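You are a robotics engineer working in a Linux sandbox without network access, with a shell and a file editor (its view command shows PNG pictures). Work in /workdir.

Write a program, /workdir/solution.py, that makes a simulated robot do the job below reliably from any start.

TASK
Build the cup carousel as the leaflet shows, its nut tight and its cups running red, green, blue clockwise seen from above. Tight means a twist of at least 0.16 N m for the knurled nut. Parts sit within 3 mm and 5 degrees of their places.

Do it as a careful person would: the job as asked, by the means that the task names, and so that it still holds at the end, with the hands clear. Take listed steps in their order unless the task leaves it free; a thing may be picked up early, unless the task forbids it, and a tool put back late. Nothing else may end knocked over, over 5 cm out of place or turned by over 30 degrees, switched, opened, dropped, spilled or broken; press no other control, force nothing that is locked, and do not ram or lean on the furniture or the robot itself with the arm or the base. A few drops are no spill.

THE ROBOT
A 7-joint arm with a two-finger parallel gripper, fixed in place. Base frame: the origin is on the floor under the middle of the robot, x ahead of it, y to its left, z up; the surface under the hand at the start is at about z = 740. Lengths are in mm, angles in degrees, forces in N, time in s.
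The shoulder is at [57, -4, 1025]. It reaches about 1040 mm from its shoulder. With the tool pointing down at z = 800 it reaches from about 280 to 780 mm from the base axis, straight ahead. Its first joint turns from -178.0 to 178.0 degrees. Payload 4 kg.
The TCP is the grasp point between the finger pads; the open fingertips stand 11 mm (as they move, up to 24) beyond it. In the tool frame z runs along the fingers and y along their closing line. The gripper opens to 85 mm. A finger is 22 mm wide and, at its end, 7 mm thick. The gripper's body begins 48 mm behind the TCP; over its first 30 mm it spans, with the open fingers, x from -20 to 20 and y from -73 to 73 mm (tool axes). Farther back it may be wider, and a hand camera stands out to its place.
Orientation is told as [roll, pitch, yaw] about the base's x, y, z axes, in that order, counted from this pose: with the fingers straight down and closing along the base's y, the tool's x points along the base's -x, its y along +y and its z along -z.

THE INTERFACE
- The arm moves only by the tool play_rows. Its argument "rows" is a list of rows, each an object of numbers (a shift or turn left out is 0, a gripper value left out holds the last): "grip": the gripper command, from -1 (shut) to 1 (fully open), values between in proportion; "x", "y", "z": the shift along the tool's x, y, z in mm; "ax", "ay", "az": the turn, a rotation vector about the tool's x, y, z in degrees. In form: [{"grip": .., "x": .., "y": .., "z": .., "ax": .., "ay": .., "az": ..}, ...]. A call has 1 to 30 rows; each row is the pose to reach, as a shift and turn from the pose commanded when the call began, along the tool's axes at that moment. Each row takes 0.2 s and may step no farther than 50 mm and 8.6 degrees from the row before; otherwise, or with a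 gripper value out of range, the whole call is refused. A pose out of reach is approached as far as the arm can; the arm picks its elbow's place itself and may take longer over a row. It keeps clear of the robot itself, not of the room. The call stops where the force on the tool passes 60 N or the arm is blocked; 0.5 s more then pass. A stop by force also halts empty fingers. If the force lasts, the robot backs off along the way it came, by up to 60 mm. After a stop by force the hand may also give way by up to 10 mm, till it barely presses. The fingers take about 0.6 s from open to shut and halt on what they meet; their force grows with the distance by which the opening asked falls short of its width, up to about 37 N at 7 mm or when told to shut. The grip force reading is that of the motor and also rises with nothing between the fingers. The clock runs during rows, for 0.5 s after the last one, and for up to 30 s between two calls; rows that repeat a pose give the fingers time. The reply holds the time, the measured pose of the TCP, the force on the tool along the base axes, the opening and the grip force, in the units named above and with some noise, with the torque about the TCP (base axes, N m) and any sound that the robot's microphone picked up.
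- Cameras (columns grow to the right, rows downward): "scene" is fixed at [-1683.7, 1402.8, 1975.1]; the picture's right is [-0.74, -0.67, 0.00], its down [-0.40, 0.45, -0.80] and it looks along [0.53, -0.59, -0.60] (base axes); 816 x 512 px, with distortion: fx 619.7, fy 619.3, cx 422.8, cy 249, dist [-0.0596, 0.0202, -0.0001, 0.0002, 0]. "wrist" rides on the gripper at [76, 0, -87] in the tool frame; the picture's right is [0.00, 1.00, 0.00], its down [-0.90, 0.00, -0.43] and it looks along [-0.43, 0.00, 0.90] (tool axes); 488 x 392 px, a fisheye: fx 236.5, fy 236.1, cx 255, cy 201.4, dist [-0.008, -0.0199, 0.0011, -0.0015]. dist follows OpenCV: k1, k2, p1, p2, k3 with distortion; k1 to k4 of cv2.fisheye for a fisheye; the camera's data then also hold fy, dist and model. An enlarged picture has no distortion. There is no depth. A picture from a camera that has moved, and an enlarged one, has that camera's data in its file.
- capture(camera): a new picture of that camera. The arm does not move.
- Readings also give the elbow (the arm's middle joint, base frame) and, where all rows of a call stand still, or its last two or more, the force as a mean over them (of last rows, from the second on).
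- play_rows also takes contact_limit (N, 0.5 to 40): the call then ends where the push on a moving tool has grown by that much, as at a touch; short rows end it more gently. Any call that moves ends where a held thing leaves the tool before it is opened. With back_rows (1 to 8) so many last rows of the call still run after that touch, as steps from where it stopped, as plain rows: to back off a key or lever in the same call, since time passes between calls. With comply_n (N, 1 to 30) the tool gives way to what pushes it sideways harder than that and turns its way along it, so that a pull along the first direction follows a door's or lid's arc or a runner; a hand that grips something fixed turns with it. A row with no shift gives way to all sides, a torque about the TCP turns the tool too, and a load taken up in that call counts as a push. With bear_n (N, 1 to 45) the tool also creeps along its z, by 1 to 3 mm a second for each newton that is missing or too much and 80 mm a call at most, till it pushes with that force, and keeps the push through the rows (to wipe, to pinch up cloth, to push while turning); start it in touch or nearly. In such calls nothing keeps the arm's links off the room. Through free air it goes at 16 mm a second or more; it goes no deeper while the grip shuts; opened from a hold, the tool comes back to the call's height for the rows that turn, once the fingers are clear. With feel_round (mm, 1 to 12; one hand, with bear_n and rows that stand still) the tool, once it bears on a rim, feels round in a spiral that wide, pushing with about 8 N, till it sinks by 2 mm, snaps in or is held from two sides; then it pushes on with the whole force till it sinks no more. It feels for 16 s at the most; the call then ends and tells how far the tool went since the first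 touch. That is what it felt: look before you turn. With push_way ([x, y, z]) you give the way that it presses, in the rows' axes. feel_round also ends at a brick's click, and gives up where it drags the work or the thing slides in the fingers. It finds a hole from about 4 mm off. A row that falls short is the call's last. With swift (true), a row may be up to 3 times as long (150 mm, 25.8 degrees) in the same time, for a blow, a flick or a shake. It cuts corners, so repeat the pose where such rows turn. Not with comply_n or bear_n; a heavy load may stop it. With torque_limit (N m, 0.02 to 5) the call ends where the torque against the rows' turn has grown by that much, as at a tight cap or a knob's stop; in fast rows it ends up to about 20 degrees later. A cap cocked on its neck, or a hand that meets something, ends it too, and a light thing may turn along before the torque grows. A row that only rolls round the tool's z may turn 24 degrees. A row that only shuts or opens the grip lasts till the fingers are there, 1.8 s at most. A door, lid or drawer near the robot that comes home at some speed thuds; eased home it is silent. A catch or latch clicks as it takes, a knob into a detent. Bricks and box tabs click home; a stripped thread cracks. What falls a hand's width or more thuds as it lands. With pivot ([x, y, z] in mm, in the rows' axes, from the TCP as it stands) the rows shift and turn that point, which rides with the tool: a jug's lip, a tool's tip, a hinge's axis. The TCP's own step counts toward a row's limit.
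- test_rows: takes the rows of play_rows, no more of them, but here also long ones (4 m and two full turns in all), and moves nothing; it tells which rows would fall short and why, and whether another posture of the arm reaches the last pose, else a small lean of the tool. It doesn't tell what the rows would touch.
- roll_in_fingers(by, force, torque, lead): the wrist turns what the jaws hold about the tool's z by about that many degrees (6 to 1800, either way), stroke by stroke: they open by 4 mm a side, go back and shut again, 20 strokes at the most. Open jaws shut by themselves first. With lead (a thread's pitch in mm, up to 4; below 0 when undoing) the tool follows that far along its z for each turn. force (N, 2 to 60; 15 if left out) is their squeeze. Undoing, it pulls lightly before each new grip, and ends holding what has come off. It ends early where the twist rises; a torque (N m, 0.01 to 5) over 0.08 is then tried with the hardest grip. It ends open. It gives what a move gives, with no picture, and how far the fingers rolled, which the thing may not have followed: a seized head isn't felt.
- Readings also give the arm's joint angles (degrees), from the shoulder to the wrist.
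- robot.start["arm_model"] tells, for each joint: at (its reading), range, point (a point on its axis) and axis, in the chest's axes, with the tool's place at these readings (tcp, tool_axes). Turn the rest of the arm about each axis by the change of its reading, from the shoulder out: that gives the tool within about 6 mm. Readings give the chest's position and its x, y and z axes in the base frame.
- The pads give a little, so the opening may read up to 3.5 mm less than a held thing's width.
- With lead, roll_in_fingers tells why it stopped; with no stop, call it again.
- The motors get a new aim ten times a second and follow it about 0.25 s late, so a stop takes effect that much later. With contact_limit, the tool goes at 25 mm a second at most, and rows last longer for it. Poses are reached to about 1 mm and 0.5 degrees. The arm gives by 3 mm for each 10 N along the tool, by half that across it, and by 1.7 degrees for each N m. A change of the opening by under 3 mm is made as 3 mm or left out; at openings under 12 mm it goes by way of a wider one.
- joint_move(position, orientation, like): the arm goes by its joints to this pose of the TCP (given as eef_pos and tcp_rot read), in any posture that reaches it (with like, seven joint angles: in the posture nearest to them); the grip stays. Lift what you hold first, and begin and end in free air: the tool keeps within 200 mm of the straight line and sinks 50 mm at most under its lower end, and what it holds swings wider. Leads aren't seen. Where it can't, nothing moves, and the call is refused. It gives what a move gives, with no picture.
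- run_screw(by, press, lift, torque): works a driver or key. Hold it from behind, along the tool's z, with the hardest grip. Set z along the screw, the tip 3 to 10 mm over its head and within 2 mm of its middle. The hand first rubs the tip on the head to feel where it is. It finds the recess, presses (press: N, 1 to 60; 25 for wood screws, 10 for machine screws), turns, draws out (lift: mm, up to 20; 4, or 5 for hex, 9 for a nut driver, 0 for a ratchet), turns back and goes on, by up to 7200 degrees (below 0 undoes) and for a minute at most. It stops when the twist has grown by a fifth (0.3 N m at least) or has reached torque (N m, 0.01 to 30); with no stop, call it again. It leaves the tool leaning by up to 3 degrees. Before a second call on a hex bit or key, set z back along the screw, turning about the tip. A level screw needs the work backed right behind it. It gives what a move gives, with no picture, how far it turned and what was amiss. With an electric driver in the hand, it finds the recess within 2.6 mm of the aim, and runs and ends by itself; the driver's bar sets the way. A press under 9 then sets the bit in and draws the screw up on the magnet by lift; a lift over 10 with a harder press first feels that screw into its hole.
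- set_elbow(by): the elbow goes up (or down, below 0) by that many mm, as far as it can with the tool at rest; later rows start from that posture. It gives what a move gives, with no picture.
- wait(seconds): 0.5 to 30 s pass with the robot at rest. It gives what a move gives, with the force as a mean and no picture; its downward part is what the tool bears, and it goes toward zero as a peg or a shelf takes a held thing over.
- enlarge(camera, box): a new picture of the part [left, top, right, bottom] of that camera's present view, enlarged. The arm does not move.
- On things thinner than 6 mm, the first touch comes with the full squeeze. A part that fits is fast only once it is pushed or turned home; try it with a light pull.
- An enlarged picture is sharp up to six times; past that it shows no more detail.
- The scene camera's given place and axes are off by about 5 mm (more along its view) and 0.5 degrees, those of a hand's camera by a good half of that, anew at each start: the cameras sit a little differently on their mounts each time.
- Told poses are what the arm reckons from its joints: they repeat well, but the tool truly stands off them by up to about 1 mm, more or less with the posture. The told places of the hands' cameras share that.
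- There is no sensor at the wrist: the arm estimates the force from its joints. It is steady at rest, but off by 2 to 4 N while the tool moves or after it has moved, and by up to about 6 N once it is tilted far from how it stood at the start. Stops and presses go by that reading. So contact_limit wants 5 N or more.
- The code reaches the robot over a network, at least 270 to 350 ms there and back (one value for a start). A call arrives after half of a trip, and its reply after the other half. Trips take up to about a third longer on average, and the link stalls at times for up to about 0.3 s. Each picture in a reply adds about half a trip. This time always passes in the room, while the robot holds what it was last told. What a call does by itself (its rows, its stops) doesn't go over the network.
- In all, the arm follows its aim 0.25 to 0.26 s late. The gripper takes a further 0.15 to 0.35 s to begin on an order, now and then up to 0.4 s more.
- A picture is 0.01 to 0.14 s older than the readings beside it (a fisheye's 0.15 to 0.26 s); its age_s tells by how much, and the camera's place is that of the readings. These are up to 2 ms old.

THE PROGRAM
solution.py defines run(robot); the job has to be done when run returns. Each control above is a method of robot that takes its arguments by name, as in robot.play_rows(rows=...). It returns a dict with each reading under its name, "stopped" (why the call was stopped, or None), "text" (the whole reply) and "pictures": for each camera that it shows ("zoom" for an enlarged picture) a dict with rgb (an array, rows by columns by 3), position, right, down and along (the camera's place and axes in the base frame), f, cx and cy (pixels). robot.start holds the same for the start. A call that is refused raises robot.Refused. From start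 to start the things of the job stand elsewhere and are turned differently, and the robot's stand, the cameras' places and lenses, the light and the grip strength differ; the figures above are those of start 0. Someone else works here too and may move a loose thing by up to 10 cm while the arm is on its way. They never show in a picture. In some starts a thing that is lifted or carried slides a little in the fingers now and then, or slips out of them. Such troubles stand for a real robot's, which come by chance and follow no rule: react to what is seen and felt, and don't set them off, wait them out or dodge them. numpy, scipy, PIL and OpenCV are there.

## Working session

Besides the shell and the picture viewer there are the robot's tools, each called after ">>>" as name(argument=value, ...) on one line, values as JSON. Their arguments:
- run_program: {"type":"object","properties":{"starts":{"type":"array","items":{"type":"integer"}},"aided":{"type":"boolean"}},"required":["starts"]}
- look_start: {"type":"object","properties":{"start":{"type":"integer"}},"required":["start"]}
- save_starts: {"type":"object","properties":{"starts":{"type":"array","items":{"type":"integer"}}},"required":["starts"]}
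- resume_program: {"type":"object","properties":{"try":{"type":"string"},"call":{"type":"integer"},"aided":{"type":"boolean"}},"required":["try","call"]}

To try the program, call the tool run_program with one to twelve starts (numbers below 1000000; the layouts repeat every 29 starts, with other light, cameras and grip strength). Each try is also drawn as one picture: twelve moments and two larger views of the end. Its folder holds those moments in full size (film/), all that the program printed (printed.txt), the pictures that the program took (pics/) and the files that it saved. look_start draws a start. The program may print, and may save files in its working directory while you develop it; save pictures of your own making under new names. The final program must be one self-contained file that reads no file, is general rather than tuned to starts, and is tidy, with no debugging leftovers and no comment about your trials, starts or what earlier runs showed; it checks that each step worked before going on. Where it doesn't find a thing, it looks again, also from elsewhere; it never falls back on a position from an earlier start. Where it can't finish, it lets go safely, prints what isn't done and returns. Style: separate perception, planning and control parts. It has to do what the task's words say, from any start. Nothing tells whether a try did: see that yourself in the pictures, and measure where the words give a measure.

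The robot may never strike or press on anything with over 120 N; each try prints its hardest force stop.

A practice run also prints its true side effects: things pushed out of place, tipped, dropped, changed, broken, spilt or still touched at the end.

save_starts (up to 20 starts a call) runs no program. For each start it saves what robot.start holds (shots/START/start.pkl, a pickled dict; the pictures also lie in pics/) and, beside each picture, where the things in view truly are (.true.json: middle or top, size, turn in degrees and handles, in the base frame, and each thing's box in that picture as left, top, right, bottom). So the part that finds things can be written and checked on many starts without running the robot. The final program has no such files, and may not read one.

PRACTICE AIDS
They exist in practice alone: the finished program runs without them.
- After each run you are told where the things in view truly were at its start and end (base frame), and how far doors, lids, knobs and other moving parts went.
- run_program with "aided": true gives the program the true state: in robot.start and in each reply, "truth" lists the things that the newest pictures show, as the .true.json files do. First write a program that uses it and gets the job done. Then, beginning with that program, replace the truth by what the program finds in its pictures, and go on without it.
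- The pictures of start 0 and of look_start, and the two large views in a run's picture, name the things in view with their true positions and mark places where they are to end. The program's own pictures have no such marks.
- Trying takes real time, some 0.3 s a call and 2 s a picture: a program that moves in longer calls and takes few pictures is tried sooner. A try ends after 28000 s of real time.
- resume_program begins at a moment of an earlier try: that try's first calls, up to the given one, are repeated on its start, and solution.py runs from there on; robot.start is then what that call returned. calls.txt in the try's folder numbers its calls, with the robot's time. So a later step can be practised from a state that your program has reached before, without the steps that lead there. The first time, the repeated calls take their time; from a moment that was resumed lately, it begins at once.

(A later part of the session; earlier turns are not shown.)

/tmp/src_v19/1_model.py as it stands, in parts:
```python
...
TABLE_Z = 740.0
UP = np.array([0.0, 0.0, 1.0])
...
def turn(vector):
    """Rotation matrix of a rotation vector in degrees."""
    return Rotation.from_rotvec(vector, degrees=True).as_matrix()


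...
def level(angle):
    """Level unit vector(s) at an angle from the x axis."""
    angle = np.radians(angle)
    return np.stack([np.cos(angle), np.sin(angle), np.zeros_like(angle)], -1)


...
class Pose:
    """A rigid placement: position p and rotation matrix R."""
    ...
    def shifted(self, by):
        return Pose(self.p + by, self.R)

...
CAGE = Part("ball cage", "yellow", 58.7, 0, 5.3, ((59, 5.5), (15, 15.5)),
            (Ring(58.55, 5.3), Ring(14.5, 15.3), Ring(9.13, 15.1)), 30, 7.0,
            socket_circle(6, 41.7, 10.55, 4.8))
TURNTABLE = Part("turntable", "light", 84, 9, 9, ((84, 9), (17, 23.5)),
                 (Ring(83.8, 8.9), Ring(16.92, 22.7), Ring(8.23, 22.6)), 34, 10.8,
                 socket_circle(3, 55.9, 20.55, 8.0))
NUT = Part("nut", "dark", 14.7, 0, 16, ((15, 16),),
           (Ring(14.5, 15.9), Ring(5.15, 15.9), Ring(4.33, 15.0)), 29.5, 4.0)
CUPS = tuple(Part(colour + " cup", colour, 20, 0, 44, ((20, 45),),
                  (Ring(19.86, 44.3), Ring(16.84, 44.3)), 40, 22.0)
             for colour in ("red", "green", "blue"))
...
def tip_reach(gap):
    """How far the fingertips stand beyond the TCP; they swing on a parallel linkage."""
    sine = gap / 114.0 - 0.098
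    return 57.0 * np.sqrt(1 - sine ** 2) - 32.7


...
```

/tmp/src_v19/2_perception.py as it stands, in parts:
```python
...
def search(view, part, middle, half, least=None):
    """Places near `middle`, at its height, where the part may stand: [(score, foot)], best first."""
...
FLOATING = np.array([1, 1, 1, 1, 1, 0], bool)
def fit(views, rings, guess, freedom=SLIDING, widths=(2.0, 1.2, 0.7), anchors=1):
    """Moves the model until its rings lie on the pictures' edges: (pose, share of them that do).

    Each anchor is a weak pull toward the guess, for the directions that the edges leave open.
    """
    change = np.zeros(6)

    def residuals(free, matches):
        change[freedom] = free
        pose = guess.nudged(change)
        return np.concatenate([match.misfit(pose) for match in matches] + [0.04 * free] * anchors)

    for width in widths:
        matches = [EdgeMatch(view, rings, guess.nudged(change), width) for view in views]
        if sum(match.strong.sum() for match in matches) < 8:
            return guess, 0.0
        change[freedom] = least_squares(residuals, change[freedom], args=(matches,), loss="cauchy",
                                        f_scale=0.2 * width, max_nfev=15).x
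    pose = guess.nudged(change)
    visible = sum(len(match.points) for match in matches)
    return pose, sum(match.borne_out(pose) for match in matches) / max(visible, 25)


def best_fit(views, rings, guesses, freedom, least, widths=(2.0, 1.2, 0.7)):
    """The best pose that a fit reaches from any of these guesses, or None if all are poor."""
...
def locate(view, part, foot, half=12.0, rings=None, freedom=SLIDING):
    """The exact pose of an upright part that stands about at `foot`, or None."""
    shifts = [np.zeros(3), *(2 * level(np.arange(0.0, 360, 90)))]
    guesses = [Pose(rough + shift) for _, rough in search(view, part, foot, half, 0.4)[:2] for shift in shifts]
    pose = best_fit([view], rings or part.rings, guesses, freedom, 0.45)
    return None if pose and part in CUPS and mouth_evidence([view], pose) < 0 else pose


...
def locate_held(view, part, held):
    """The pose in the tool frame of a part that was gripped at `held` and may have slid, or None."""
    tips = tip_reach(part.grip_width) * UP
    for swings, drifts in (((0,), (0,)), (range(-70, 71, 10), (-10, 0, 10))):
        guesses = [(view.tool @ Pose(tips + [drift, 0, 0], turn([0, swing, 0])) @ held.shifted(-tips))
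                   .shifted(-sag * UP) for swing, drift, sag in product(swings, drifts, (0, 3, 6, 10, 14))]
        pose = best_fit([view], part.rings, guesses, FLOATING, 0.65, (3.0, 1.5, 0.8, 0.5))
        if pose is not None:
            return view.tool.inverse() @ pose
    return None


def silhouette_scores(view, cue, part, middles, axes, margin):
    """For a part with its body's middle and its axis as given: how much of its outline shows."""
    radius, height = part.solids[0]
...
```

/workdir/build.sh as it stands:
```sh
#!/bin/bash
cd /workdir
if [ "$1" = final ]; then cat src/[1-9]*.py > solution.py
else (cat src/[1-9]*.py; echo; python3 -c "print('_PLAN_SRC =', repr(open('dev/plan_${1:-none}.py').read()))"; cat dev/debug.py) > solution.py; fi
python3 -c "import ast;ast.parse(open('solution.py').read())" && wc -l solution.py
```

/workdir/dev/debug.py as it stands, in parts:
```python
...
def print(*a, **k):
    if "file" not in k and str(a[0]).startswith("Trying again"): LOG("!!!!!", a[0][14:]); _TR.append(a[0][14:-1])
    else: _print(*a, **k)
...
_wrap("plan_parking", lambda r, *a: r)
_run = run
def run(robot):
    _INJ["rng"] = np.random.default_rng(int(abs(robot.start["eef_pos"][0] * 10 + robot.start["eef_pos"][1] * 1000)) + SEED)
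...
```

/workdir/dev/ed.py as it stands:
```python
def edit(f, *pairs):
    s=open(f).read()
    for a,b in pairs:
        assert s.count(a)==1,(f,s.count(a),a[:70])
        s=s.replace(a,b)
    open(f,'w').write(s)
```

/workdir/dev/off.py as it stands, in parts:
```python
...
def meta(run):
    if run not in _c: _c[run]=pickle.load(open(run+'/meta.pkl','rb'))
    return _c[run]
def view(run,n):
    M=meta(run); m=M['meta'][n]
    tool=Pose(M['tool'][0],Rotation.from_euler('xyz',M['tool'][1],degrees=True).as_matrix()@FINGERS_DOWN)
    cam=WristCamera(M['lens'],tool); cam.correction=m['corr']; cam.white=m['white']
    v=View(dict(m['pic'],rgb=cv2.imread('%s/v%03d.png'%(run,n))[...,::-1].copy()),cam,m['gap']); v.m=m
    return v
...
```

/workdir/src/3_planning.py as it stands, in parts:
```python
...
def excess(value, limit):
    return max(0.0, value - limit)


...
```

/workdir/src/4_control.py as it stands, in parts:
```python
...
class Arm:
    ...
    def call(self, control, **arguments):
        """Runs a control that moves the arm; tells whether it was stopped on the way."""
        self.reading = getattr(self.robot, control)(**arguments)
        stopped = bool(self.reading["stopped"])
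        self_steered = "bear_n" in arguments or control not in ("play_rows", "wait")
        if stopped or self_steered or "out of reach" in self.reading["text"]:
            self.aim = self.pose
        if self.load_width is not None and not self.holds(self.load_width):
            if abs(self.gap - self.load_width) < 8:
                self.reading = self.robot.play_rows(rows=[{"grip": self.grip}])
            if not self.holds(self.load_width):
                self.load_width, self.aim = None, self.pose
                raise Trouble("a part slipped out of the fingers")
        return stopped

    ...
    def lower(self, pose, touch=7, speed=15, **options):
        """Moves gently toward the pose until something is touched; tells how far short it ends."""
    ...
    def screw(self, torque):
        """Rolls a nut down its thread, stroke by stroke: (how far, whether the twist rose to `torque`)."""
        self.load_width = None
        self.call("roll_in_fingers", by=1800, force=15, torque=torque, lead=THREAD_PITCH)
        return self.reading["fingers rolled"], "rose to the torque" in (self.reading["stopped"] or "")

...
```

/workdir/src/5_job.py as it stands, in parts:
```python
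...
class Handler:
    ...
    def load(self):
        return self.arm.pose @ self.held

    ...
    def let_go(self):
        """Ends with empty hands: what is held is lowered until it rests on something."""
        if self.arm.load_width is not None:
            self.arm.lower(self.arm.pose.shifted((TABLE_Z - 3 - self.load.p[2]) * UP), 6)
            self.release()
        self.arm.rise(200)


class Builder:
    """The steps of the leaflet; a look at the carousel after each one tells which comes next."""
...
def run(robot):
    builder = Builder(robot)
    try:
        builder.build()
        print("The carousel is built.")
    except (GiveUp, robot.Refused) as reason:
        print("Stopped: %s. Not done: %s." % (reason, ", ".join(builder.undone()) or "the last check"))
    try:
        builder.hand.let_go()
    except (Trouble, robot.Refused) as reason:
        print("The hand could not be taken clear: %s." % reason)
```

```bash
cd /workdir && cat > dev/margins.py <<'E'
import re,glob,sys,numpy as np,collections
Q=collections.defaultdict(list)
for pat in sys.argv[1:]:
  for f in sorted(glob.glob('runs/%s*/log.txt'%pat)):
    who=None; cur=collections.defaultdict(list)
    def flush():
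        for k,v in cur.items(): Q[(who,k)].append((max(v),f[5:18].replace('start',''),n))
        cur.clear()
    for l in open(f):
        if l.startswith('#'):
            flush(); n=l.split()[0]
            who='<'.join(l.split()[-1].split('<')[1:3]) if 'PIC' in l else None
        elif who and l.startswith('    fit'): cur[' '.join(l.split()[1:3])].append(float(l.split('q=')[1]))
for k,v in sorted(Q.items()):
    v.sort(); print(k,len(v),'med %.2f'%np.median([x[0] for x in v]),*['%.2f %s%s'%x for x in v[:4]],sep=' | ')
E
python3 dev/margins.py 025 028 030
```

```text
('calibrate', 'r56 n1') | 183 | med 1.00 | 0.88 025_1034#16 | 0.90 025_1034#18 | 0.90 028_1043#16 | 0.90 028_1043#18
('check_target<mount_ball', 'r59 n7') | 180 | med 0.78 | 0.58 028_1038#124 | 0.61 030_1050#124 | 0.61 030_1054#150 | 0.63 030_1038#135
('check_target<mount_cup', 'r84 n4') | 83 | med 0.72 | 0.44 025_1034#366 | 0.46 030_1038#302 | 0.51 025_1032#455 | 0.51 030_1040#288
('check_target<put_nut_on_stud', 'r84 n4') | 29 | med 0.95 | 0.81 030_1038#223 | 0.88 028_1038#210 | 0.91 025_1030#268 | 0.92 028_1041#218
('circle<find', 'r14 n3') | 1 | med 0.72 | 0.72 025_1030#288
('circle<find', 'r20 n2') | 24 | med 0.59 | 0.31 028_1038#443 | 0.44 028_1038#335 | 0.46 025_1032#254 | 0.46 025_1032#338
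('circle<find', 'r84 n3') | 2 | med 0.98 | 0.97 030_1050#196 | 0.99 025_1033#228
('inspect', 'r20 n2') | 95 | med 0.98 | 0.92 025_1032#313 | 0.92 025_1033#327 | 0.92 025_1034#376 | 0.92 025_1035#306
('inspect', 'r56 n2') | 33 | med 0.95 | 0.90 028_1038#25 | 0.90 030_1038#25 | 0.91 025_1033#28 | 0.91 028_1036#25
('inspect', 'r59 n3') | 215 | med 0.87 | 0.75 028_1038#89 | 0.76 030_1038#142 | 0.77 025_1032#171 | 0.77 030_1038#121
('inspect', 'r59 n7') | 215 | med 0.69 | 0.56 025_1031#90 | 0.57 028_1037#97 | 0.58 028_1036#174 | 0.58 028_1041#99
('inspect', 'r84 n3') | 163 | med 0.65 | 0.50 030_1038#309 | 0.53 025_1032#465 | 0.54 025_1034#438 | 0.55 028_1041#337
('inspect', 'r84 n4') | 163 | med 0.83 | 0.53 030_1038#309 | 0.55 025_1032#465 | 0.55 028_1042#331 | 0.56 025_1034#438
('look_again<take', 'r14 n3') | 32 | med 0.94 | 0.88 028_1042#233 | 0.89 025_1030#234 | 0.89 028_1040#215 | 0.90 028_1038#203
('look_again<take', 'r20 n2') | 105 | med 1.00 | 0.95 028_1046#248 | 0.95 030_1052#321 | 0.97 025_1033#394 | 0.97 025_1035#223
('look_again<take', 'r56 n2') | 2 | med 0.94 | 0.90 028_1042#50 | 0.98 025_1030#50
('look_again<take', 'r59 n3') | 31 | med 0.91 | 0.66 025_1032#32 | 0.74 028_1042#66 | 0.83 025_1034#32 | 0.84 030_1038#42
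('look_again<take', 'r84 n3') | 33 | med 0.87 | 0.61 025_1033#213 | 0.66 025_1032#188 | 0.71 030_1038#191 | 0.82 028_1038#180
('measure_grip<check_grip', 'r14 n3') | 41 | med 0.92 | 0.67 030_1037#211 | 0.68 028_1037#214 | 0.69 025_1032#215 | 0.69 030_1052#247
('measure_grip<check_grip', 'r20 n2') | 118 | med 0.97 | 0.86 028_1037#288 | 0.87 028_1037#243 | 0.90 025_1033#379 | 0.90 028_1041#304
('measure_grip<check_grip', 'r59 n3') | 43 | med 0.87 | 0.77 028_1046#41 | 0.83 025_1032#38 | 0.83 030_1052#41 | 0.83 030_1056#62
('measure_grip<check_grip', 'r84 n3') | 43 | med 0.86 | 0.74 030_1050#213 | 0.76 030_1050#211 | 0.77 025_1033#187 | 0.78 028_1038#186
('measure_grip<recover', 'r14 n3') | 8 | med 0.89 | 0.67 030_1055#214 | 0.82 025_1030#306 | 0.87 025_1030#300 | 0.88 025_1030#298
('measure_grip<recover', 'r20 n2') | 3 | med 0.94 | 0.94 025_1033#291 | 0.94 030_1049#274 | 0.96 025_1035#230
('measure_grip<recover', 'r59 n3') | 1 | med 0.85 | 0.85 030_1052#42
('measure_grip<recover', 'r84 n3') | 2 | med 0.79 | 0.77 025_1033#192 | 0.82 025_1033#194
('pick<mount_cup', 'r20 n2') | 105 | med 1.00 | 0.97 030_1050#301 | 0.98 025_1032#381 | 0.98 025_1032#443 | 0.98 025_1033#280
('pick<mount_disc', 'r59 n3') | 35 | med 0.89 | 0.71 025_1032#28 | 0.80 025_1034#28 | 0.80 028_1043#28 | 0.83 025_1035#28
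('pick<mount_disc', 'r84 n3') | 35 | med 0.95 | 0.86 030_1051#178 | 0.87 025_1032#184 | 0.89 030_1037#174 | 0.90 028_1046#176
('pick<put_nut_on_stud', 'r14 n3') | 33 | med 0.92 | 0.81 030_1054#205 | 0.85 028_1038#199 | 0.85 028_1042#229 | 0.85 030_1052#234
```

```bash
cd /workdir/dev && cat > /tmp/e1.py <<'E'
import sys; sys.path.insert(0,'/workdir/dev')
from off import *
from multiprocessing import Pool
def job(r):
    M=meta(r)['meta']; ns=[n for n in M if M[n]['who'].startswith('look<inspect')][-3:]
    out=[]
    rng=np.random.default_rng(0)
    for n in ns:
        v=view(r,n); seat=np.r_[M[n]['base'][:2],777]
        s=search(v,TURNTABLE,seat,15,0.1)
        bad=0
        for k in range(6):
            f=seat+rng.uniform(35,100)*level(rng.uniform(0,360))
            for sc,rough in search(v,TURNTABLE,f,15,0.4)[:2]:
                bad=max(bad,fit([v],TURNTABLE.rings,Pose(rough))[1])
        out.append((round(s[0][0],2) if s else 0,round(bad,2),r[-8:],n))
    return out
runs=[r for p in('025','028','030') for r in sorted(glob.glob('/workdir/runs/%s*'%p)) if os.path.exists(r+'/meta.pkl') and '1055' not in r and '1030' not in r]
with Pool(4) as p: res=sum(p.map(job,runs),[])
print(sorted(res)[:10]); print(sorted(res,key=lambda x:-x[1])[:5])
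E
python3 /tmp/e1.py; nproc
```

```text
[(np.float64(0.62), 0, 'tart1056', 319), (np.float64(0.62), 0.15, 'tart1049', 329), (np.float64(0.64), 0, 'tart1034', 438), (np.float64(0.64), 0.13, 'tart1040', 303), (np.float64(0.64), 0.18, 'tart1040', 295), (np.float64(0.66), 0, 'tart1038', 309), (np.float64(0.66), 0, 'tart1046', 290), (np.float64(0.66), 0.08, 'tart1043', 293), (np.float64(0.66), 0.13, 'tart1041', 337), (np.float64(0.66), 0.15, 'tart1042', 331)]
[(np.float64(0.84), 0.2, 'tart1033', 453), (np.float64(0.82), 0.2, 'tart1043', 272), (np.float64(0.84), 0.19, 'tart1031', 353), (np.float64(0.79), 0.19, 'tart1040', 272), (np.float64(0.7), 0.18, 'tart1036', 293)]
2
```

```bash
cd /workdir && python3 - <<'E'
import sys
sys.path.insert(0,'dev')
from ed import edit
edit('src/2_perception.py',
('''                                        f_scale=0.2 * width, max_nfev=15).x
''','''                                        f_scale=0.2 * width, max_nfev=15).x
        if np.linalg.norm(change[:3]) > 20:
            return guess, 0.0
'''),
('''    pose = best_fit([view], rings or part.rings, guesses, freedom, 0.45)
''','''    pose = best_fit([view], rings or part.rings, guesses, freedom, 0.35 if part is TURNTABLE else 0.45)
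'''),
('''    """The pose in the tool frame of a part that was gripped at `held` and may have slid, or None."""
    tips = tip_reach(part.grip_width) * UP
    for swings, drifts in (((0,), (0,)), (range(-70, 71, 10), (-10, 0, 10))):
        guesses = [(view.tool @ Pose(tips + [drift, 0, 0], turn([0, swing, 0])) @ held.shifted(-tips))
                   .shifted(-sag * UP) for swing, drift, sag in product(swings, drifts, (0, 3, 6, 10, 14))]
        pose = best_fit([view], part.rings, guesses, FLOATING, 0.65, (3.0, 1.5, 0.8, 0.5))
        if pose is not None:
''','''    """The pose in the tool frame of a part that was gripped at `held` and may have slid, or None.

    A faint match is trusted only if it is where the part was gripped and nothing else fits better.
    """
    tips, sags = tip_reach(part.grip_width) * UP, (0, 3, 6, 10, 14, 18)
    as_gripped, sagged = [(0, 0, 0)], product([0], [0], sags)
    swung = product(range(-70, 71, 10), (-10, 0, 10), sags)
    for slides, least in ((sagged, 0.65), (swung, 0.65), (as_gripped, 0.45)):
        guesses = [(view.tool @ Pose(tips + [drift, 0, 0], turn([0, swing, 0])) @ held.shifted(-tips))
                   .shifted(-sag * UP) for swing, drift, sag in slides]
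        pose = best_fit([view], part.rings, guesses, FLOATING, least, (3.0, 1.5, 0.8, 0.5))
        if pose is not None:
'''))
edit('src/4_control.py',
('''        """Runs a control that moves the arm; tells whether it was stopped on the way."""
        self.reading = getattr(self.robot, control)(**arguments)
''','''        """Runs a control that moves the arm; tells whether it was refused or stopped on the way."""
        try:
            self.reading = getattr(self.robot, control)(**arguments)
        except self.robot.Refused as reason:
            print("The robot refused a move: %s" % reason)
            self.aim = self.pose
            return True
'''),
('''        return self.reading["fingers rolled"], ''','''        return self.reading.get("fingers rolled", 0.0), '''))
edit('src/5_job.py',
('''            self.arm.lower(self.arm.pose.shifted((TABLE_Z - 3 - self.load.p[2]) * UP), 6)
''','''            self.arm.lower(self.arm.pose.shifted(-excess(self.load.p[2], TABLE_Z - 3) * UP), 6)
'''),
('''    except (GiveUp, robot.Refused) as reason:
''','''    except Exception as reason:     # whatever went wrong, the hand has to let go safely
'''),
('''    except (Trouble, robot.Refused) as reason:
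''','''    except Trouble as reason:
'''))
edit('dev/debug.py',
('''_run = run
''','''_bb = Builder.build
def _build(s):
    try: return _bb(s)
    except GiveUp: raise
    except Exception: print(_tb.format_exc()[-900:]); raise
Builder.build = _build
_run = run
'''))
E
cd dev; python3 - <<'E'
from off import *
import time
for r,n in (('030_start1055',213),('030_start1049',273),('030_start1052',41)):
    v=view('/workdir/runs/'+r,n); name,p,R=v.m['load']; part=[q for q in (NUT,CAGE,TURNTABLE)+CUPS if q.name==name][0]
    t=time.time(); h=locate_held(v,part,Pose(p,R)); print(h.p-p,(v.tool@h).lean,time.time()-t)
E
```

```text
[-0.42  0.42  1.8 ] 0.3733908160798625 9.055263042449951
[-3.02 -0.73 18.48] 0.29007388459535866 0.1787111759185791
[-2.92  0.54  6.61] 0.9084812988736285 0.1490614414215088
```

```bash
cd /workdir && ./build.sh none
```

```text
1964 solution.py
```

>>> run_program(starts=[1055,1057,1058,1060,1061,1062,1063,1064,1065,1066,1067,1068], aided=true)

```text
start 1055: the program ran to its end; ended at 780 s after 297 calls; force stops 0; side effects: none; picture: runs/031_start1055/film.png
truly, at the start (base frame, mm): carousel base middle [632.0, 150.0, 775.0], turned -45.0 degrees; ball cage middle [510.0, 48.0, 748.0], turned 142.0 degrees; bearing ball middle [406.0, 240.0, 761.0], turned -39.0 degrees; bearing ball middle [439.0, 213.0, 761.0], turned -39.0 degrees; bearing ball middle [471.0, 187.0, 761.0], turned -39.0 degrees; bearing ball middle [433.0, 273.0, 761.0], turned -39.0 degrees; bearing ball middle [465.0, 246.0, 761.0], turned -39.0 degrees; bearing ball middle [498.0, 219.0, 761.0], turned -39.0 degrees; turntable middle [852.0, 0.0, 752.0], turned 71.0 degrees; sorting cup middle [680.0, 312.0, 762.0], turned 76.0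 degrees; sorting cup middle [668.0, -104.0, 762.0], turned 177.0 degrees; sorting cup middle [529.0, 395.0, 762.0], turned 175.0 degrees; knurled nut middle [716.0, -171.0, 748.0], turned -46.0 degrees; ball rest middle [452.0, 230.0, 747.0], turned -39.0 degrees
truly, at the end (base frame, mm): carousel base middle [632.0, 150.0, 775.0], turned -45.0 degrees; ball cage middle [631.0, 151.0, 768.0], turned -165.0 degrees; turntable middle [632.0, 151.0, 789.0], turned 84.0 degrees; sorting cup middle [687.0, 146.0, 803.0], turned 61.0 degrees; sorting cup middle [599.0, 105.0, 803.0], turned -148.0 degrees; sorting cup middle [609.0, 202.0, 803.0], turned 91.0 degrees; knurled nut middle [631.0, 151.0, 810.0], turned 171.0 degrees; ball rest middle [452.0, 230.0, 747.0], turned -39.0 degrees; leaflet middle [896.0, 342.0, 873.0], turned -41.0 degrees
The carousel is built.
{} calls 297 pics 83 clock 780.3 cpu 57

start 1057: the program ran to its end; ended at 821 s after 310 calls; force stops 0; side effects: none; picture: runs/031_start1057/film.png
truly, at the start (base frame, mm): carousel base middle [599.0, 386.0, 775.0], turned -111.0 degrees; ball cage middle [434.0, 586.0, 748.0], turned 99.0 degrees; bearing ball middle [242.0, 442.0, 761.0], turned -23.0 degrees; bearing ball middle [281.0, 425.0, 761.0], turned -23.0 degrees; bearing ball middle [319.0, 409.0, 761.0], turned -23.0 degrees; bearing ball middle [258.0, 480.0, 761.0], turned -23.0 degrees; bearing ball middle [297.0, 464.0, 761.0], turned -23.0 degrees; bearing ball middle [336.0, 448.0, 761.0], turned -23.0 degrees; turntable middle [760.0, 214.0, 752.0], turned 141.0 degrees; sorting cup middle [574.0, 177.0, 762.0], turned -112.0 degrees; sorting cup middle [721.0, 55.0, 762.0], turned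 42.0 degrees; sorting cup middle [293.0, 744.0, 762.0], turned 160.0 degrees; knurled nut middle [477.0, 200.0, 748.0], turned 92.0 degrees; ball rest middle [289.0, 445.0, 747.0], turned -23.0 degrees
truly, at the end (base frame, mm): carousel base middle [599.0, 386.0, 775.0], turned -111.0 degrees; ball cage middle [600.0, 387.0, 768.0], turned 74.0 degrees; turntable middle [599.0, 386.0, 789.0], turned 157.0 degrees; sorting cup middle [622.0, 437.0, 803.0], turned -48.0 degrees; sorting cup middle [633.0, 341.0, 803.0], turned 24.0 degrees; sorting cup middle [544.0, 380.0, 803.0], turned 121.0 degrees; knurled nut middle [600.0, 386.0, 810.0], turned -78.0 degrees; leaflet middle [715.0, 672.0, 873.0], turned -52.0 degrees; ball rest middle [289.0, 444.0, 747.0], turned -23.0 degrees
The carousel is built.
{} calls 310 pics 87 clock 820.6 cpu 51

start 1058: the program ran to its end; ended at 777 s after 296 calls; force stops 0; side effects: none; picture: runs/031_start1058/film.png
truly, at the start (base frame, mm): carousel base middle [547.0, 490.0, 775.0], turned -75.0 degrees; ball cage middle [403.0, 712.0, 748.0], turned 142.0 degrees; bearing ball middle [260.0, 474.0, 761.0], turned -32.0 degrees; bearing ball middle [296.0, 451.0, 761.0], turned -32.0 degrees; bearing ball middle [331.0, 429.0, 761.0], turned -32.0 degrees; bearing ball middle [283.0, 509.0, 761.0], turned -32.0 degrees; bearing ball middle [318.0, 487.0, 761.0], turned -32.0 degrees; bearing ball middle [354.0, 464.0, 761.0], turned -32.0 degrees; turntable middle [798.0, 202.0, 752.0], turned -76.0 degrees; sorting cup middle [666.0, 82.0, 762.0], turned 180.0 degrees; sorting cup middle [509.0, 265.0, 762.0], turned 125.0 degrees; sorting cup middle [237.0, 660.0, 762.0], turned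 6.0 degrees; knurled nut middle [695.0, 319.0, 748.0], turned 38.0 degrees
truly, at the end (base frame, mm): carousel base middle [547.0, 490.0, 775.0], turned -75.0 degrees; turntable middle [547.0, 490.0, 789.0], turned -46.0 degrees; sorting cup middle [534.0, 545.0, 803.0], turned -124.0 degrees; sorting cup middle [601.0, 475.0, 803.0], turned 165.0 degrees; sorting cup middle [507.0, 451.0, 803.0], turned -24.0 degrees; knurled nut middle [547.0, 490.0, 810.0], turned -123.0 degrees; ball rest middle [308.0, 469.0, 747.0], turned -32.0 degrees; leaflet middle [758.0, 692.0, 873.0], turned -42.0 degrees
The carousel is built.
{} calls 296 pics 83 clock 776.6 cpu 50

start 1060: the program ran to its end; ended at 790 s after 305 calls; force stops 0; side effects: none; picture: runs/031_start1060/film.png
truly, at the start (base frame, mm): carousel base middle [505.0, 333.0, 775.0], turned -124.0 degrees; ball cage middle [428.0, 541.0, 748.0], turned -61.0 degrees; bearing ball middle [307.0, 285.0, 761.0], turned -49.0 degrees; bearing ball middle [334.0, 253.0, 761.0], turned -49.0 degrees; bearing ball middle [362.0, 221.0, 761.0], turned -49.0 degrees; bearing ball middle [339.0, 312.0, 761.0], turned -49.0 degrees; bearing ball middle [366.0, 280.0, 761.0], turned -49.0 degrees; bearing ball middle [394.0, 248.0, 761.0], turned -49.0 degrees; turntable middle [715.0, 153.0, 752.0], turned -52.0 degrees; sorting cup middle [605.0, 55.0, 762.0], turned 69.0 degrees; sorting cup middle [528.0, 101.0, 762.0], turned 88.0 degrees; sorting cup middle [378.0, 665.0, 762.0], turned -93.0 degrees; knurled nut middle [650.0, -20.0, 748.0], turned 92.0 degrees; ball rest middle [350.0, 267.0, 747.0], turned -49.0 degrees
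truly, at the end (base frame, mm): carousel base middle [505.0, 333.0, 775.0], turned -124.0 degrees; ball cage middle [504.0, 333.0, 768.0], turned -46.0 degrees; turntable middle [505.0, 333.0, 789.0], turned -29.0 degrees; sorting cup middle [561.0, 335.0, 803.0], turned 141.0 degrees; sorting cup middle [478.0, 285.0, 803.0], turned 155.0 degrees; sorting cup middle [476.0, 382.0, 803.0], turned -70.0 degrees; knurled nut middle [505.0, 333.0, 810.0], turned -50.0 degrees; ball rest middle [350.0, 266.0, 747.0], turned -49.0 degrees; leaflet middle [814.0, 460.0, 873.0], turned -46.0 degrees
The carousel is built.
{} calls 305 pics 83 clock 789.4 cpu 51

start 1061: the program ran to its end; ended at 774 s after 305 calls; force stops 0; side effects: none; picture: runs/031_start1061/film.png
truly, at the start (base frame, mm): carousel base middle [453.0, 390.0, 775.0], turned 12.0 degrees; ball cage middle [383.0, 640.0, 748.0], turned -45.0 degrees; bearing ball middle [231.0, 521.0, 761.0], turned -70.0 degrees; bearing ball middle [245.0, 481.0, 761.0], turned -70.0 degrees; bearing ball middle [260.0, 442.0, 761.0], turned -70.0 degrees; bearing ball middle [270.0, 535.0, 761.0], turned -70.0 degrees; bearing ball middle [285.0, 496.0, 761.0], turned -70.0 degrees; bearing ball middle [299.0, 457.0, 761.0], turned -70.0 degrees; turntable middle [663.0, 212.0, 752.0], turned -111.0 degrees; sorting cup middle [406.0, 231.0, 762.0], turned 87.0 degrees; sorting cup middle [534.0, 116.0, 762.0], turned -48.0 degrees; sorting cup middle [248.0, 706.0, 762.0], turned -83.0 degrees; knurled nut middle [607.0, 473.0, 748.0], turned -93.0 degrees
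truly, at the end (base frame, mm): carousel base middle [453.0, 391.0, 775.0], turned 12.0 degrees; turntable middle [453.0, 391.0, 789.0], turned -86.0 degrees; sorting cup middle [477.0, 441.0, 803.0], turned 55.0 degrees; sorting cup middle [485.0, 344.0, 803.0], turned -39.0 degrees; sorting cup middle [397.0, 386.0, 803.0], turned -77.0 degrees; knurled nut middle [453.0, 390.0, 810.0], turned 91.0 degrees; ball rest middle [266.0, 489.0, 747.0], turned -70.0 degrees; leaflet middle [752.0, 581.0, 873.0], turned -57.0 degrees
The carousel is built.
{} calls 305 pics 83 clock 773.4 cpu 49

start 1062: the program ran to its end; ended at 784 s after 310 calls; force stops 0; side effects: none; picture: runs/031_start1062/film.png
truly, at the start (base frame, mm): carousel base middle [587.0, 308.0, 775.0], turned 161.0 degrees; ball cage middle [390.0, 576.0, 748.0], turned 82.0 degrees; bearing ball middle [351.0, 253.0, 761.0], turned -38.0 degrees; bearing ball middle [384.0, 227.0, 761.0], turned -38.0 degrees; bearing ball middle [417.0, 201.0, 761.0], turned -38.0 degrees; bearing ball middle [377.0, 286.0, 761.0], turned -38.0 degrees; bearing ball middle [410.0, 260.0, 761.0], turned -38.0 degrees; bearing ball middle [443.0, 234.0, 761.0], turned -38.0 degrees; turntable middle [808.0, 97.0, 752.0], turned -48.0 degrees; sorting cup middle [621.0, 80.0, 762.0], turned -119.0 degrees; sorting cup middle [557.0, 128.0, 762.0], turned -110.0 degrees; sorting cup middle [296.0, 336.0, 762.0], turned -154.0 degrees; knurled nut middle [577.0, -3.0, 748.0], turned 120.0 degrees
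truly, at the end (base frame, mm): carousel base middle [587.0, 308.0, 775.0], turned 161.0 degrees; ball cage middle [587.0, 308.0, 768.0], turned 56.0 degrees; turntable middle [587.0, 309.0, 789.0], turned -23.0 degrees; sorting cup middle [642.0, 315.0, 803.0], turned -54.0 degrees; sorting cup middle [565.0, 257.0, 803.0], turned -37.0 degrees; sorting cup middle [553.0, 354.0, 803.0], turned 81.0 degrees; knurled nut middle [587.0, 308.0, 810.0], turned -29.0 degrees; leaflet middle [736.0, 517.0, 873.0], turned -43.0 degrees; ball rest middle [398.0, 244.0, 747.0], turned -38.0 degrees
The carousel is built.
{} calls 310 pics 83 clock 783.4 cpu 51

start 1063: the program ran to its end; ended at 850 s after 328 calls; force stops 0; side effects: none; picture: runs/031_start1063/film.png
truly, at the start (base frame, mm): carousel base middle [455.0, 469.0, 775.0], turned -45.0 degrees; ball cage middle [332.0, 674.0, 748.0], turned -49.0 degrees; bearing ball middle [194.0, 558.0, 761.0], turned -48.0 degrees; bearing ball middle [222.0, 527.0, 761.0], turned -48.0 degrees; bearing ball middle [250.0, 496.0, 761.0], turned -48.0 degrees; bearing ball middle [226.0, 586.0, 761.0], turned -48.0 degrees; bearing ball middle [254.0, 555.0, 761.0], turned -48.0 degrees; bearing ball middle [282.0, 523.0, 761.0], turned -48.0 degrees; turntable middle [618.0, 342.0, 752.0], turned -34.0 degrees; sorting cup middle [560.0, 172.0, 762.0], turned 176.0 degrees; sorting cup middle [574.0, 511.0, 762.0], turned -149.0 degrees; sorting cup middle [299.0, 433.0, 762.0], turned -44.0 degrees; knurled nut middle [508.0, 258.0, 748.0], turned 16.0 degrees
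truly, at the end (base frame, mm): carousel base middle [455.0, 469.0, 775.0], turned -45.0 degrees; ball cage middle [454.0, 469.0, 768.0], turned -66.0 degrees; turntable middle [455.0, 469.0, 789.0], turned -15.0 degrees; sorting cup middle [509.0, 484.0, 803.0], turned -110.0 degrees; sorting cup middle [440.0, 415.0, 803.0], turned -101.0 degrees; sorting cup middle [415.0, 509.0, 803.0], turned -54.0 degrees; knurled nut middle [455.0, 469.0, 810.0], turned -145.0 degrees; ball rest middle [239.0, 542.0, 747.0], turned -49.0 degrees; leaflet middle [755.0, 577.0, 873.0], turned -38.0 degrees
The carousel is built.
{'the blue cup stuck above its pocket': 1} calls 328 pics 91 clock 849.7 cpu 63

start 1064: the program ran to its end; ended at 786 s after 302 calls; force stops 0; side effects: none; picture: runs/031_start1064/film.png
truly, at the start (base frame, mm): carousel base middle [476.0, 274.0, 775.0], turned -119.0 degrees; ball cage middle [542.0, 470.0, 748.0], turned 149.0 degrees; bearing ball middle [321.0, 461.0, 761.0], turned -59.0 degrees; bearing ball middle [343.0, 425.0, 761.0], turned -59.0 degrees; bearing ball middle [365.0, 390.0, 761.0], turned -59.0 degrees; bearing ball middle [357.0, 483.0, 761.0], turned -59.0 degrees; bearing ball middle [379.0, 447.0, 761.0], turned -59.0 degrees; bearing ball middle [401.0, 411.0, 761.0], turned -59.0 degrees; turntable middle [789.0, 189.0, 752.0], turned 49.0 degrees; sorting cup middle [588.0, 341.0, 762.0], turned 38.0 degrees; sorting cup middle [599.0, 68.0, 762.0], turned 145.0 degrees; sorting cup middle [489.0, 655.0, 762.0], turned 42.0 degrees; knurled nut middle [671.0, 278.0, 748.0], turned -109.0 degrees
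truly, at the end (base frame, mm): carousel base middle [476.0, 274.0, 775.0], turned -119.0 degrees; turntable middle [476.0, 274.0, 789.0], turned 100.0 degrees; sorting cup middle [531.0, 284.0, 803.0], turned 36.0 degrees; sorting cup middle [457.0, 222.0, 803.0], turned -134.0 degrees; sorting cup middle [440.0, 317.0, 803.0], turned -35.0 degrees; knurled nut middle [476.0, 274.0, 810.0], turned 81.0 degrees; ball rest middle [363.0, 437.0, 747.0], turned -59.0 degrees
The carousel is built.
{} calls 302 pics 83 clock 786.2 cpu 51

start 1065: the program ran to its end; ended at 781 s after 293 calls; force stops 0; side effects: none; picture: runs/031_start1065/film.png
truly, at the start (base frame, mm): carousel base middle [504.0, 332.0, 775.0], turned -145.0 degrees; ball cage middle [412.0, 550.0, 748.0], turned 28.0 degrees; bearing ball middle [273.0, 400.0, 761.0], turned -36.0 degrees; bearing ball middle [307.0, 376.0, 761.0], turned -36.0 degrees; bearing ball middle [341.0, 351.0, 761.0], turned -36.0 degrees; bearing ball middle [297.0, 435.0, 761.0], turned -36.0 degrees; bearing ball middle [332.0, 410.0, 761.0], turned -36.0 degrees; bearing ball middle [366.0, 386.0, 761.0], turned -36.0 degrees; turntable middle [685.0, 165.0, 752.0], turned 81.0 degrees; sorting cup middle [432.0, 181.0, 762.0], turned 53.0 degrees; sorting cup middle [525.0, 72.0, 762.0], turned 153.0 degrees; sorting cup middle [279.0, 288.0, 762.0], turned 129.0 degrees; white plug middle [158.0, 568.0, 747.0], turned -45.0 degrees; ball rest middle [319.0, 393.0, 747.0], turned -36.0 degrees; blue plug middle [124.0, 605.0, 747.0], turned -45.0 degrees
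truly, at the end (base frame, mm): carousel base middle [504.0, 332.0, 775.0], turned -145.0 degrees; turntable middle [504.0, 333.0, 789.0], turned 102.0 degrees; sorting cup middle [559.0, 344.0, 803.0], turned 17.0 degrees; sorting cup middle [487.0, 280.0, 803.0], turned -123.0 degrees; sorting cup middle [467.0, 374.0, 803.0], turned -166.0 degrees; knurled nut middle [504.0, 332.0, 810.0], turned -151.0 degrees; ball rest middle [319.0, 393.0, 747.0], turned -36.0 degrees; leaflet middle [770.0, 522.0, 873.0], turned -33.0 degrees
The carousel is built.
{} calls 293 pics 83 clock 781.2 cpu 51

start 1066: the program ran to its end; ended at 771 s after 297 calls; force stops 0; side effects: none; picture: runs/031_start1066/film.png
truly, at the start (base frame, mm): carousel base middle [502.0, 455.0, 775.0], turned -133.0 degrees; ball cage middle [326.0, 584.0, 748.0], turned -142.0 degrees; bearing ball middle [308.0, 401.0, 761.0], turned -42.0 degrees; bearing ball middle [339.0, 372.0, 761.0], turned -42.0 degrees; bearing ball middle [370.0, 344.0, 761.0], turned -42.0 degrees; bearing ball middle [336.0, 432.0, 761.0], turned -42.0 degrees; bearing ball middle [367.0, 403.0, 761.0], turned -42.0 degrees; bearing ball middle [398.0, 375.0, 761.0], turned -42.0 degrees; turntable middle [693.0, 177.0, 752.0], turned -46.0 degrees; sorting cup middle [738.0, 11.0, 762.0], turned -136.0 degrees; sorting cup middle [580.0, 275.0, 762.0], turned 70.0 degrees; sorting cup middle [247.0, 462.0, 762.0], turned -53.0 degrees; knurled nut middle [430.0, 283.0, 748.0], turned 98.0 degrees
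truly, at the end (base frame, mm): carousel base middle [502.0, 455.0, 775.0], turned -133.0 degrees; ball cage middle [503.0, 456.0, 768.0], turned -164.0 degrees; turntable middle [503.0, 455.0, 789.0], turned -16.0 degrees; sorting cup middle [557.0, 469.0, 803.0], turned -93.0 degrees; sorting cup middle [487.0, 402.0, 803.0], turned 85.0 degrees; sorting cup middle [463.0, 496.0, 803.0], turned 20.0 degrees; knurled nut middle [503.0, 455.0, 810.0], turned -74.0 degrees; ball rest middle [353.0, 388.0, 747.0], turned -42.0 degrees; leaflet middle [716.0, 599.0, 873.0], turned -50.0 degrees
The carousel is built.
{} calls 297 pics 83 clock 771.0 cpu 52

start 1067: the program ran to its end; ended at 776 s after 302 calls; force stops 0; side effects: none; picture: runs/031_start1067/film.png
truly, at the start (base frame, mm): carousel base middle [532.0, 454.0, 775.0], turned -56.0 degrees; ball cage middle [374.0, 636.0, 748.0], turned -63.0 degrees; bearing ball middle [211.0, 476.0, 761.0], turned -48.0 degrees; bearing ball middle [239.0, 445.0, 761.0], turned -48.0 degrees; bearing ball middle [267.0, 414.0, 761.0], turned -48.0 degrees; bearing ball middle [242.0, 504.0, 761.0], turned -48.0 degrees; bearing ball middle [270.0, 473.0, 761.0], turned -48.0 degrees; bearing ball middle [298.0, 442.0, 761.0], turned -48.0 degrees; turntable middle [676.0, 275.0, 752.0], turned 27.0 degrees; sorting cup middle [614.0, 57.0, 762.0], turned 108.0 degrees; sorting cup middle [423.0, 237.0, 762.0], turned -134.0 degrees; sorting cup middle [247.0, 785.0, 762.0], turned -37.0 degrees; knurled nut middle [409.0, 303.0, 748.0], turned 122.0 degrees
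truly, at the end (base frame, mm): carousel base middle [532.0, 454.0, 775.0], turned -56.0 degrees; ball cage middle [532.0, 455.0, 768.0], turned -83.0 degrees; turntable middle [532.0, 454.0, 789.0], turned 47.0 degrees; sorting cup middle [544.0, 509.0, 803.0], turned -162.0 degrees; sorting cup middle [573.0, 416.0, 803.0], turned -128.0 degrees; sorting cup middle [478.0, 437.0, 803.0], turned -98.0 degrees; knurled nut middle [531.0, 454.0, 810.0], turned -175.0 degrees; leaflet middle [698.0, 658.0, 873.0], turned -46.0 degrees; ball rest middle [255.0, 459.0, 747.0], turned -49.0 degrees
The carousel is built.
{} calls 302 pics 83 clock 775.7 cpu 50

start 1068: the program ran to its end; ended at 853 s after 328 calls; force stops 0; side effects: none; picture: runs/031_start1068/film.png
truly, at the start (base frame, mm): carousel base middle [496.0, 395.0, 775.0], turned 157.0 degrees; ball cage middle [424.0, 591.0, 748.0], turned -114.0 degrees; bearing ball middle [248.0, 537.0, 761.0], turned -52.0 degrees; bearing ball middle [274.0, 504.0, 761.0], turned -52.0 degrees; bearing ball middle [300.0, 471.0, 761.0], turned -52.0 degrees; bearing ball middle [281.0, 563.0, 761.0], turned -52.0 degrees; bearing ball middle [307.0, 530.0, 761.0], turned -52.0 degrees; bearing ball middle [333.0, 497.0, 761.0], turned -52.0 degrees; turntable middle [710.0, 278.0, 752.0], turned 76.0 degrees; sorting cup middle [661.0, 90.0, 762.0], turned -66.0 degrees; sorting cup middle [438.0, 254.0, 762.0], turned -159.0 degrees; sorting cup middle [376.0, 740.0, 762.0], turned -20.0 degrees; knurled nut middle [301.0, 322.0, 748.0], turned 172.0 degrees; ball rest middle [290.0, 517.0, 747.0], turned -52.0 degrees; white plug middle [123.0, 674.0, 747.0], turned -45.0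 degrees
truly, at the end (base frame, mm): carousel base middle [496.0, 395.0, 775.0], turned 157.0 degrees; turntable middle [496.0, 395.0, 789.0], turned 94.0 degrees; sorting cup middle [552.0, 399.0, 803.0], turned -36.0 degrees; sorting cup middle [472.0, 345.0, 803.0], turned -108.0 degrees; sorting cup middle [464.0, 441.0, 803.0], turned 5.0 degrees; knurled nut middle [496.0, 395.0, 810.0], turned 179.0 degrees; ball rest middle [290.0, 517.0, 747.0], turned -51.0 degrees; leaflet middle [744.0, 643.0, 873.0], turned -53.0 degrees
The carousel is built.
{'the nut does not sit in the fingers as it should': 1} calls 328 pics 89 clock 852.7 cpu 67
```

```bash
cd /workdir && grep -B14 '!!!!!' runs/031_start1063/log.txt | cut -c1-190; echo; grep -v '^    fit' runs/031_start1068/log.txt | grep -B7 -A3 '!!!!!' | cut -c1-190
```

```text
#286 779.5 play {'rows': 5} [327.7, 474.6, 808.9] F [1.0, 0.0, -0.2] g 39.6 13.6 j [40, 47, -30, 90, 24, 43, 28]  move<carry<bring_over<mount_cup
#287 PIC [186, 178, 324, 317] look<measure_grip<check_grip<bring_over<mount_cup
    fit r20 n2 [328.29, 473.88, 762.91] lean 0.5 d=[0.33, -0.2, -0.27] q=0.96
    locate_held ('blue cup', 'SLID [-0.3, 0.3, 0.2] turn [-0.0, -0.0, -0.0]')
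#288 783.2 play {'rows': 11} [416.8, 509.1, 849.8] F [-0.4, 0.1, 1.1] g 39.6 14.0 j [37, 52, -30, 69, 21, 58, 34]  move<bring_over<mount_cup
#289 PIC [186, 178, 324, 317] look<measure_grip<check_grip<bring_over<mount_cup
    fit r20 n2 [416.58, 509.2, 804.33] lean 0.2 d=[-0.02, 0.29, 0.18] q=0.98
    locate_held ('blue cup', 'SLID [0.3, 0.0, -0.1] turn [-0.0, 0.2, -0.0]')
#290 PIC [176, 150, 397, 345] look<check_target<mount_cup<_build
    fit r84 n4 [454.81, 469.09, 777.0] lean 0.0 d=[0.19, 0.05, 0.0] q=0.68
#291 785.9 play {'rows': 3} [415.5, 509.1, 834.4] F [-0.9, 0.2, 0.6] g 38.9 12.2 j [37, 53, -30, 70, 21, 56, 34]  move<settle<set_onto<mount_cup
#292 787.4 play {'rows': 3} [415.5, 509.6, 834.4] F [-0.7, 0.1, 0.2] g 38.9 13.0 j [38, 54, -30, 69, 21, 57, 34]  move<settle<set_onto<mount_cup
#293 789.7 play {'rows': 8, 'contact_limit': 6} [415.9, 509.8, 830.2] F [-1.5, 0.0, 1.5] g 38.9 12.0 j [38, 54, -30, 70, 21, 56, 34] stopped in row 7: the force on the tool changed by as muc
#294 791.7 play {'rows': 6, 'contact_limit': 6} [415.9, 509.5, 830.2] F [-1.6, 0.8, 0.6] g 38.9 12.5 j [38, 54, -30, 70, 21, 56, 34] stopped in row 5: the force on the tool changed by as muc
!!!!! the blue cup stuck above its pocket.

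#210 450.3 play {'rows': 7, 'contact_limit': 7} [301.1, 321.9, 767.7] F [0.9, -2.2, 0.0] g 44.0 0.1 j [56, 38, 5, 115, -6, 28, -54]  lower<take<pick<put_nut_on_stud<mount_nut
#211 452.2 play {'rows': {'grip': -1.0}} [301.2, 322.0, 767.9] F [0.8, -2.2, -0.1] g 28.5 35.2 j [56, 38, 5, 115, -6, 28, -54]  set_gap<grasp<take<pick<put_nut_on_stud<mount_nut
    plan_carry [[300, 322, 14], [325, 355, 14], [352, 382, 14], [388, 385, 59], [424, 388, 59], [460, 392, 83], [496, 395, 84]]
#212 453.8 play {'rows': 3} [300.7, 322.0, 781.9] F [1.7, -1.2, 2.3] g 28.5 35.0 j [57, 36, 5, 115, -6, 30, -54]  move<carry<bring_over<put_nut_on_stud<mount_nut
#213 457.3 play {'rows': 13} [359.5, 383.5, 792.9] F [0.8, -1.9, 1.9] g 28.5 34.7 j [44, 42, -12, 97, 12, 41, -7]  move<carry<bring_over<put_nut_on_stud<mount_nut
#214 PIC [200, 191, 309, 292] look<measure_grip<check_grip<bring_over<put_nut_on_stud<mount_nut
    locate_held ('nut', 'None')
!!!!! the nut does not sit in the fingers as it should.
#215 PIC [200, 191, 309, 292] look<measure_grip<recover<_build
    locate_held ('nut', 'SLID [0.1, 0.0, 1.0] turn [0.1, 0.7, 0.0]')
    plan_parking [359.27, 383.32, 740.0]
```

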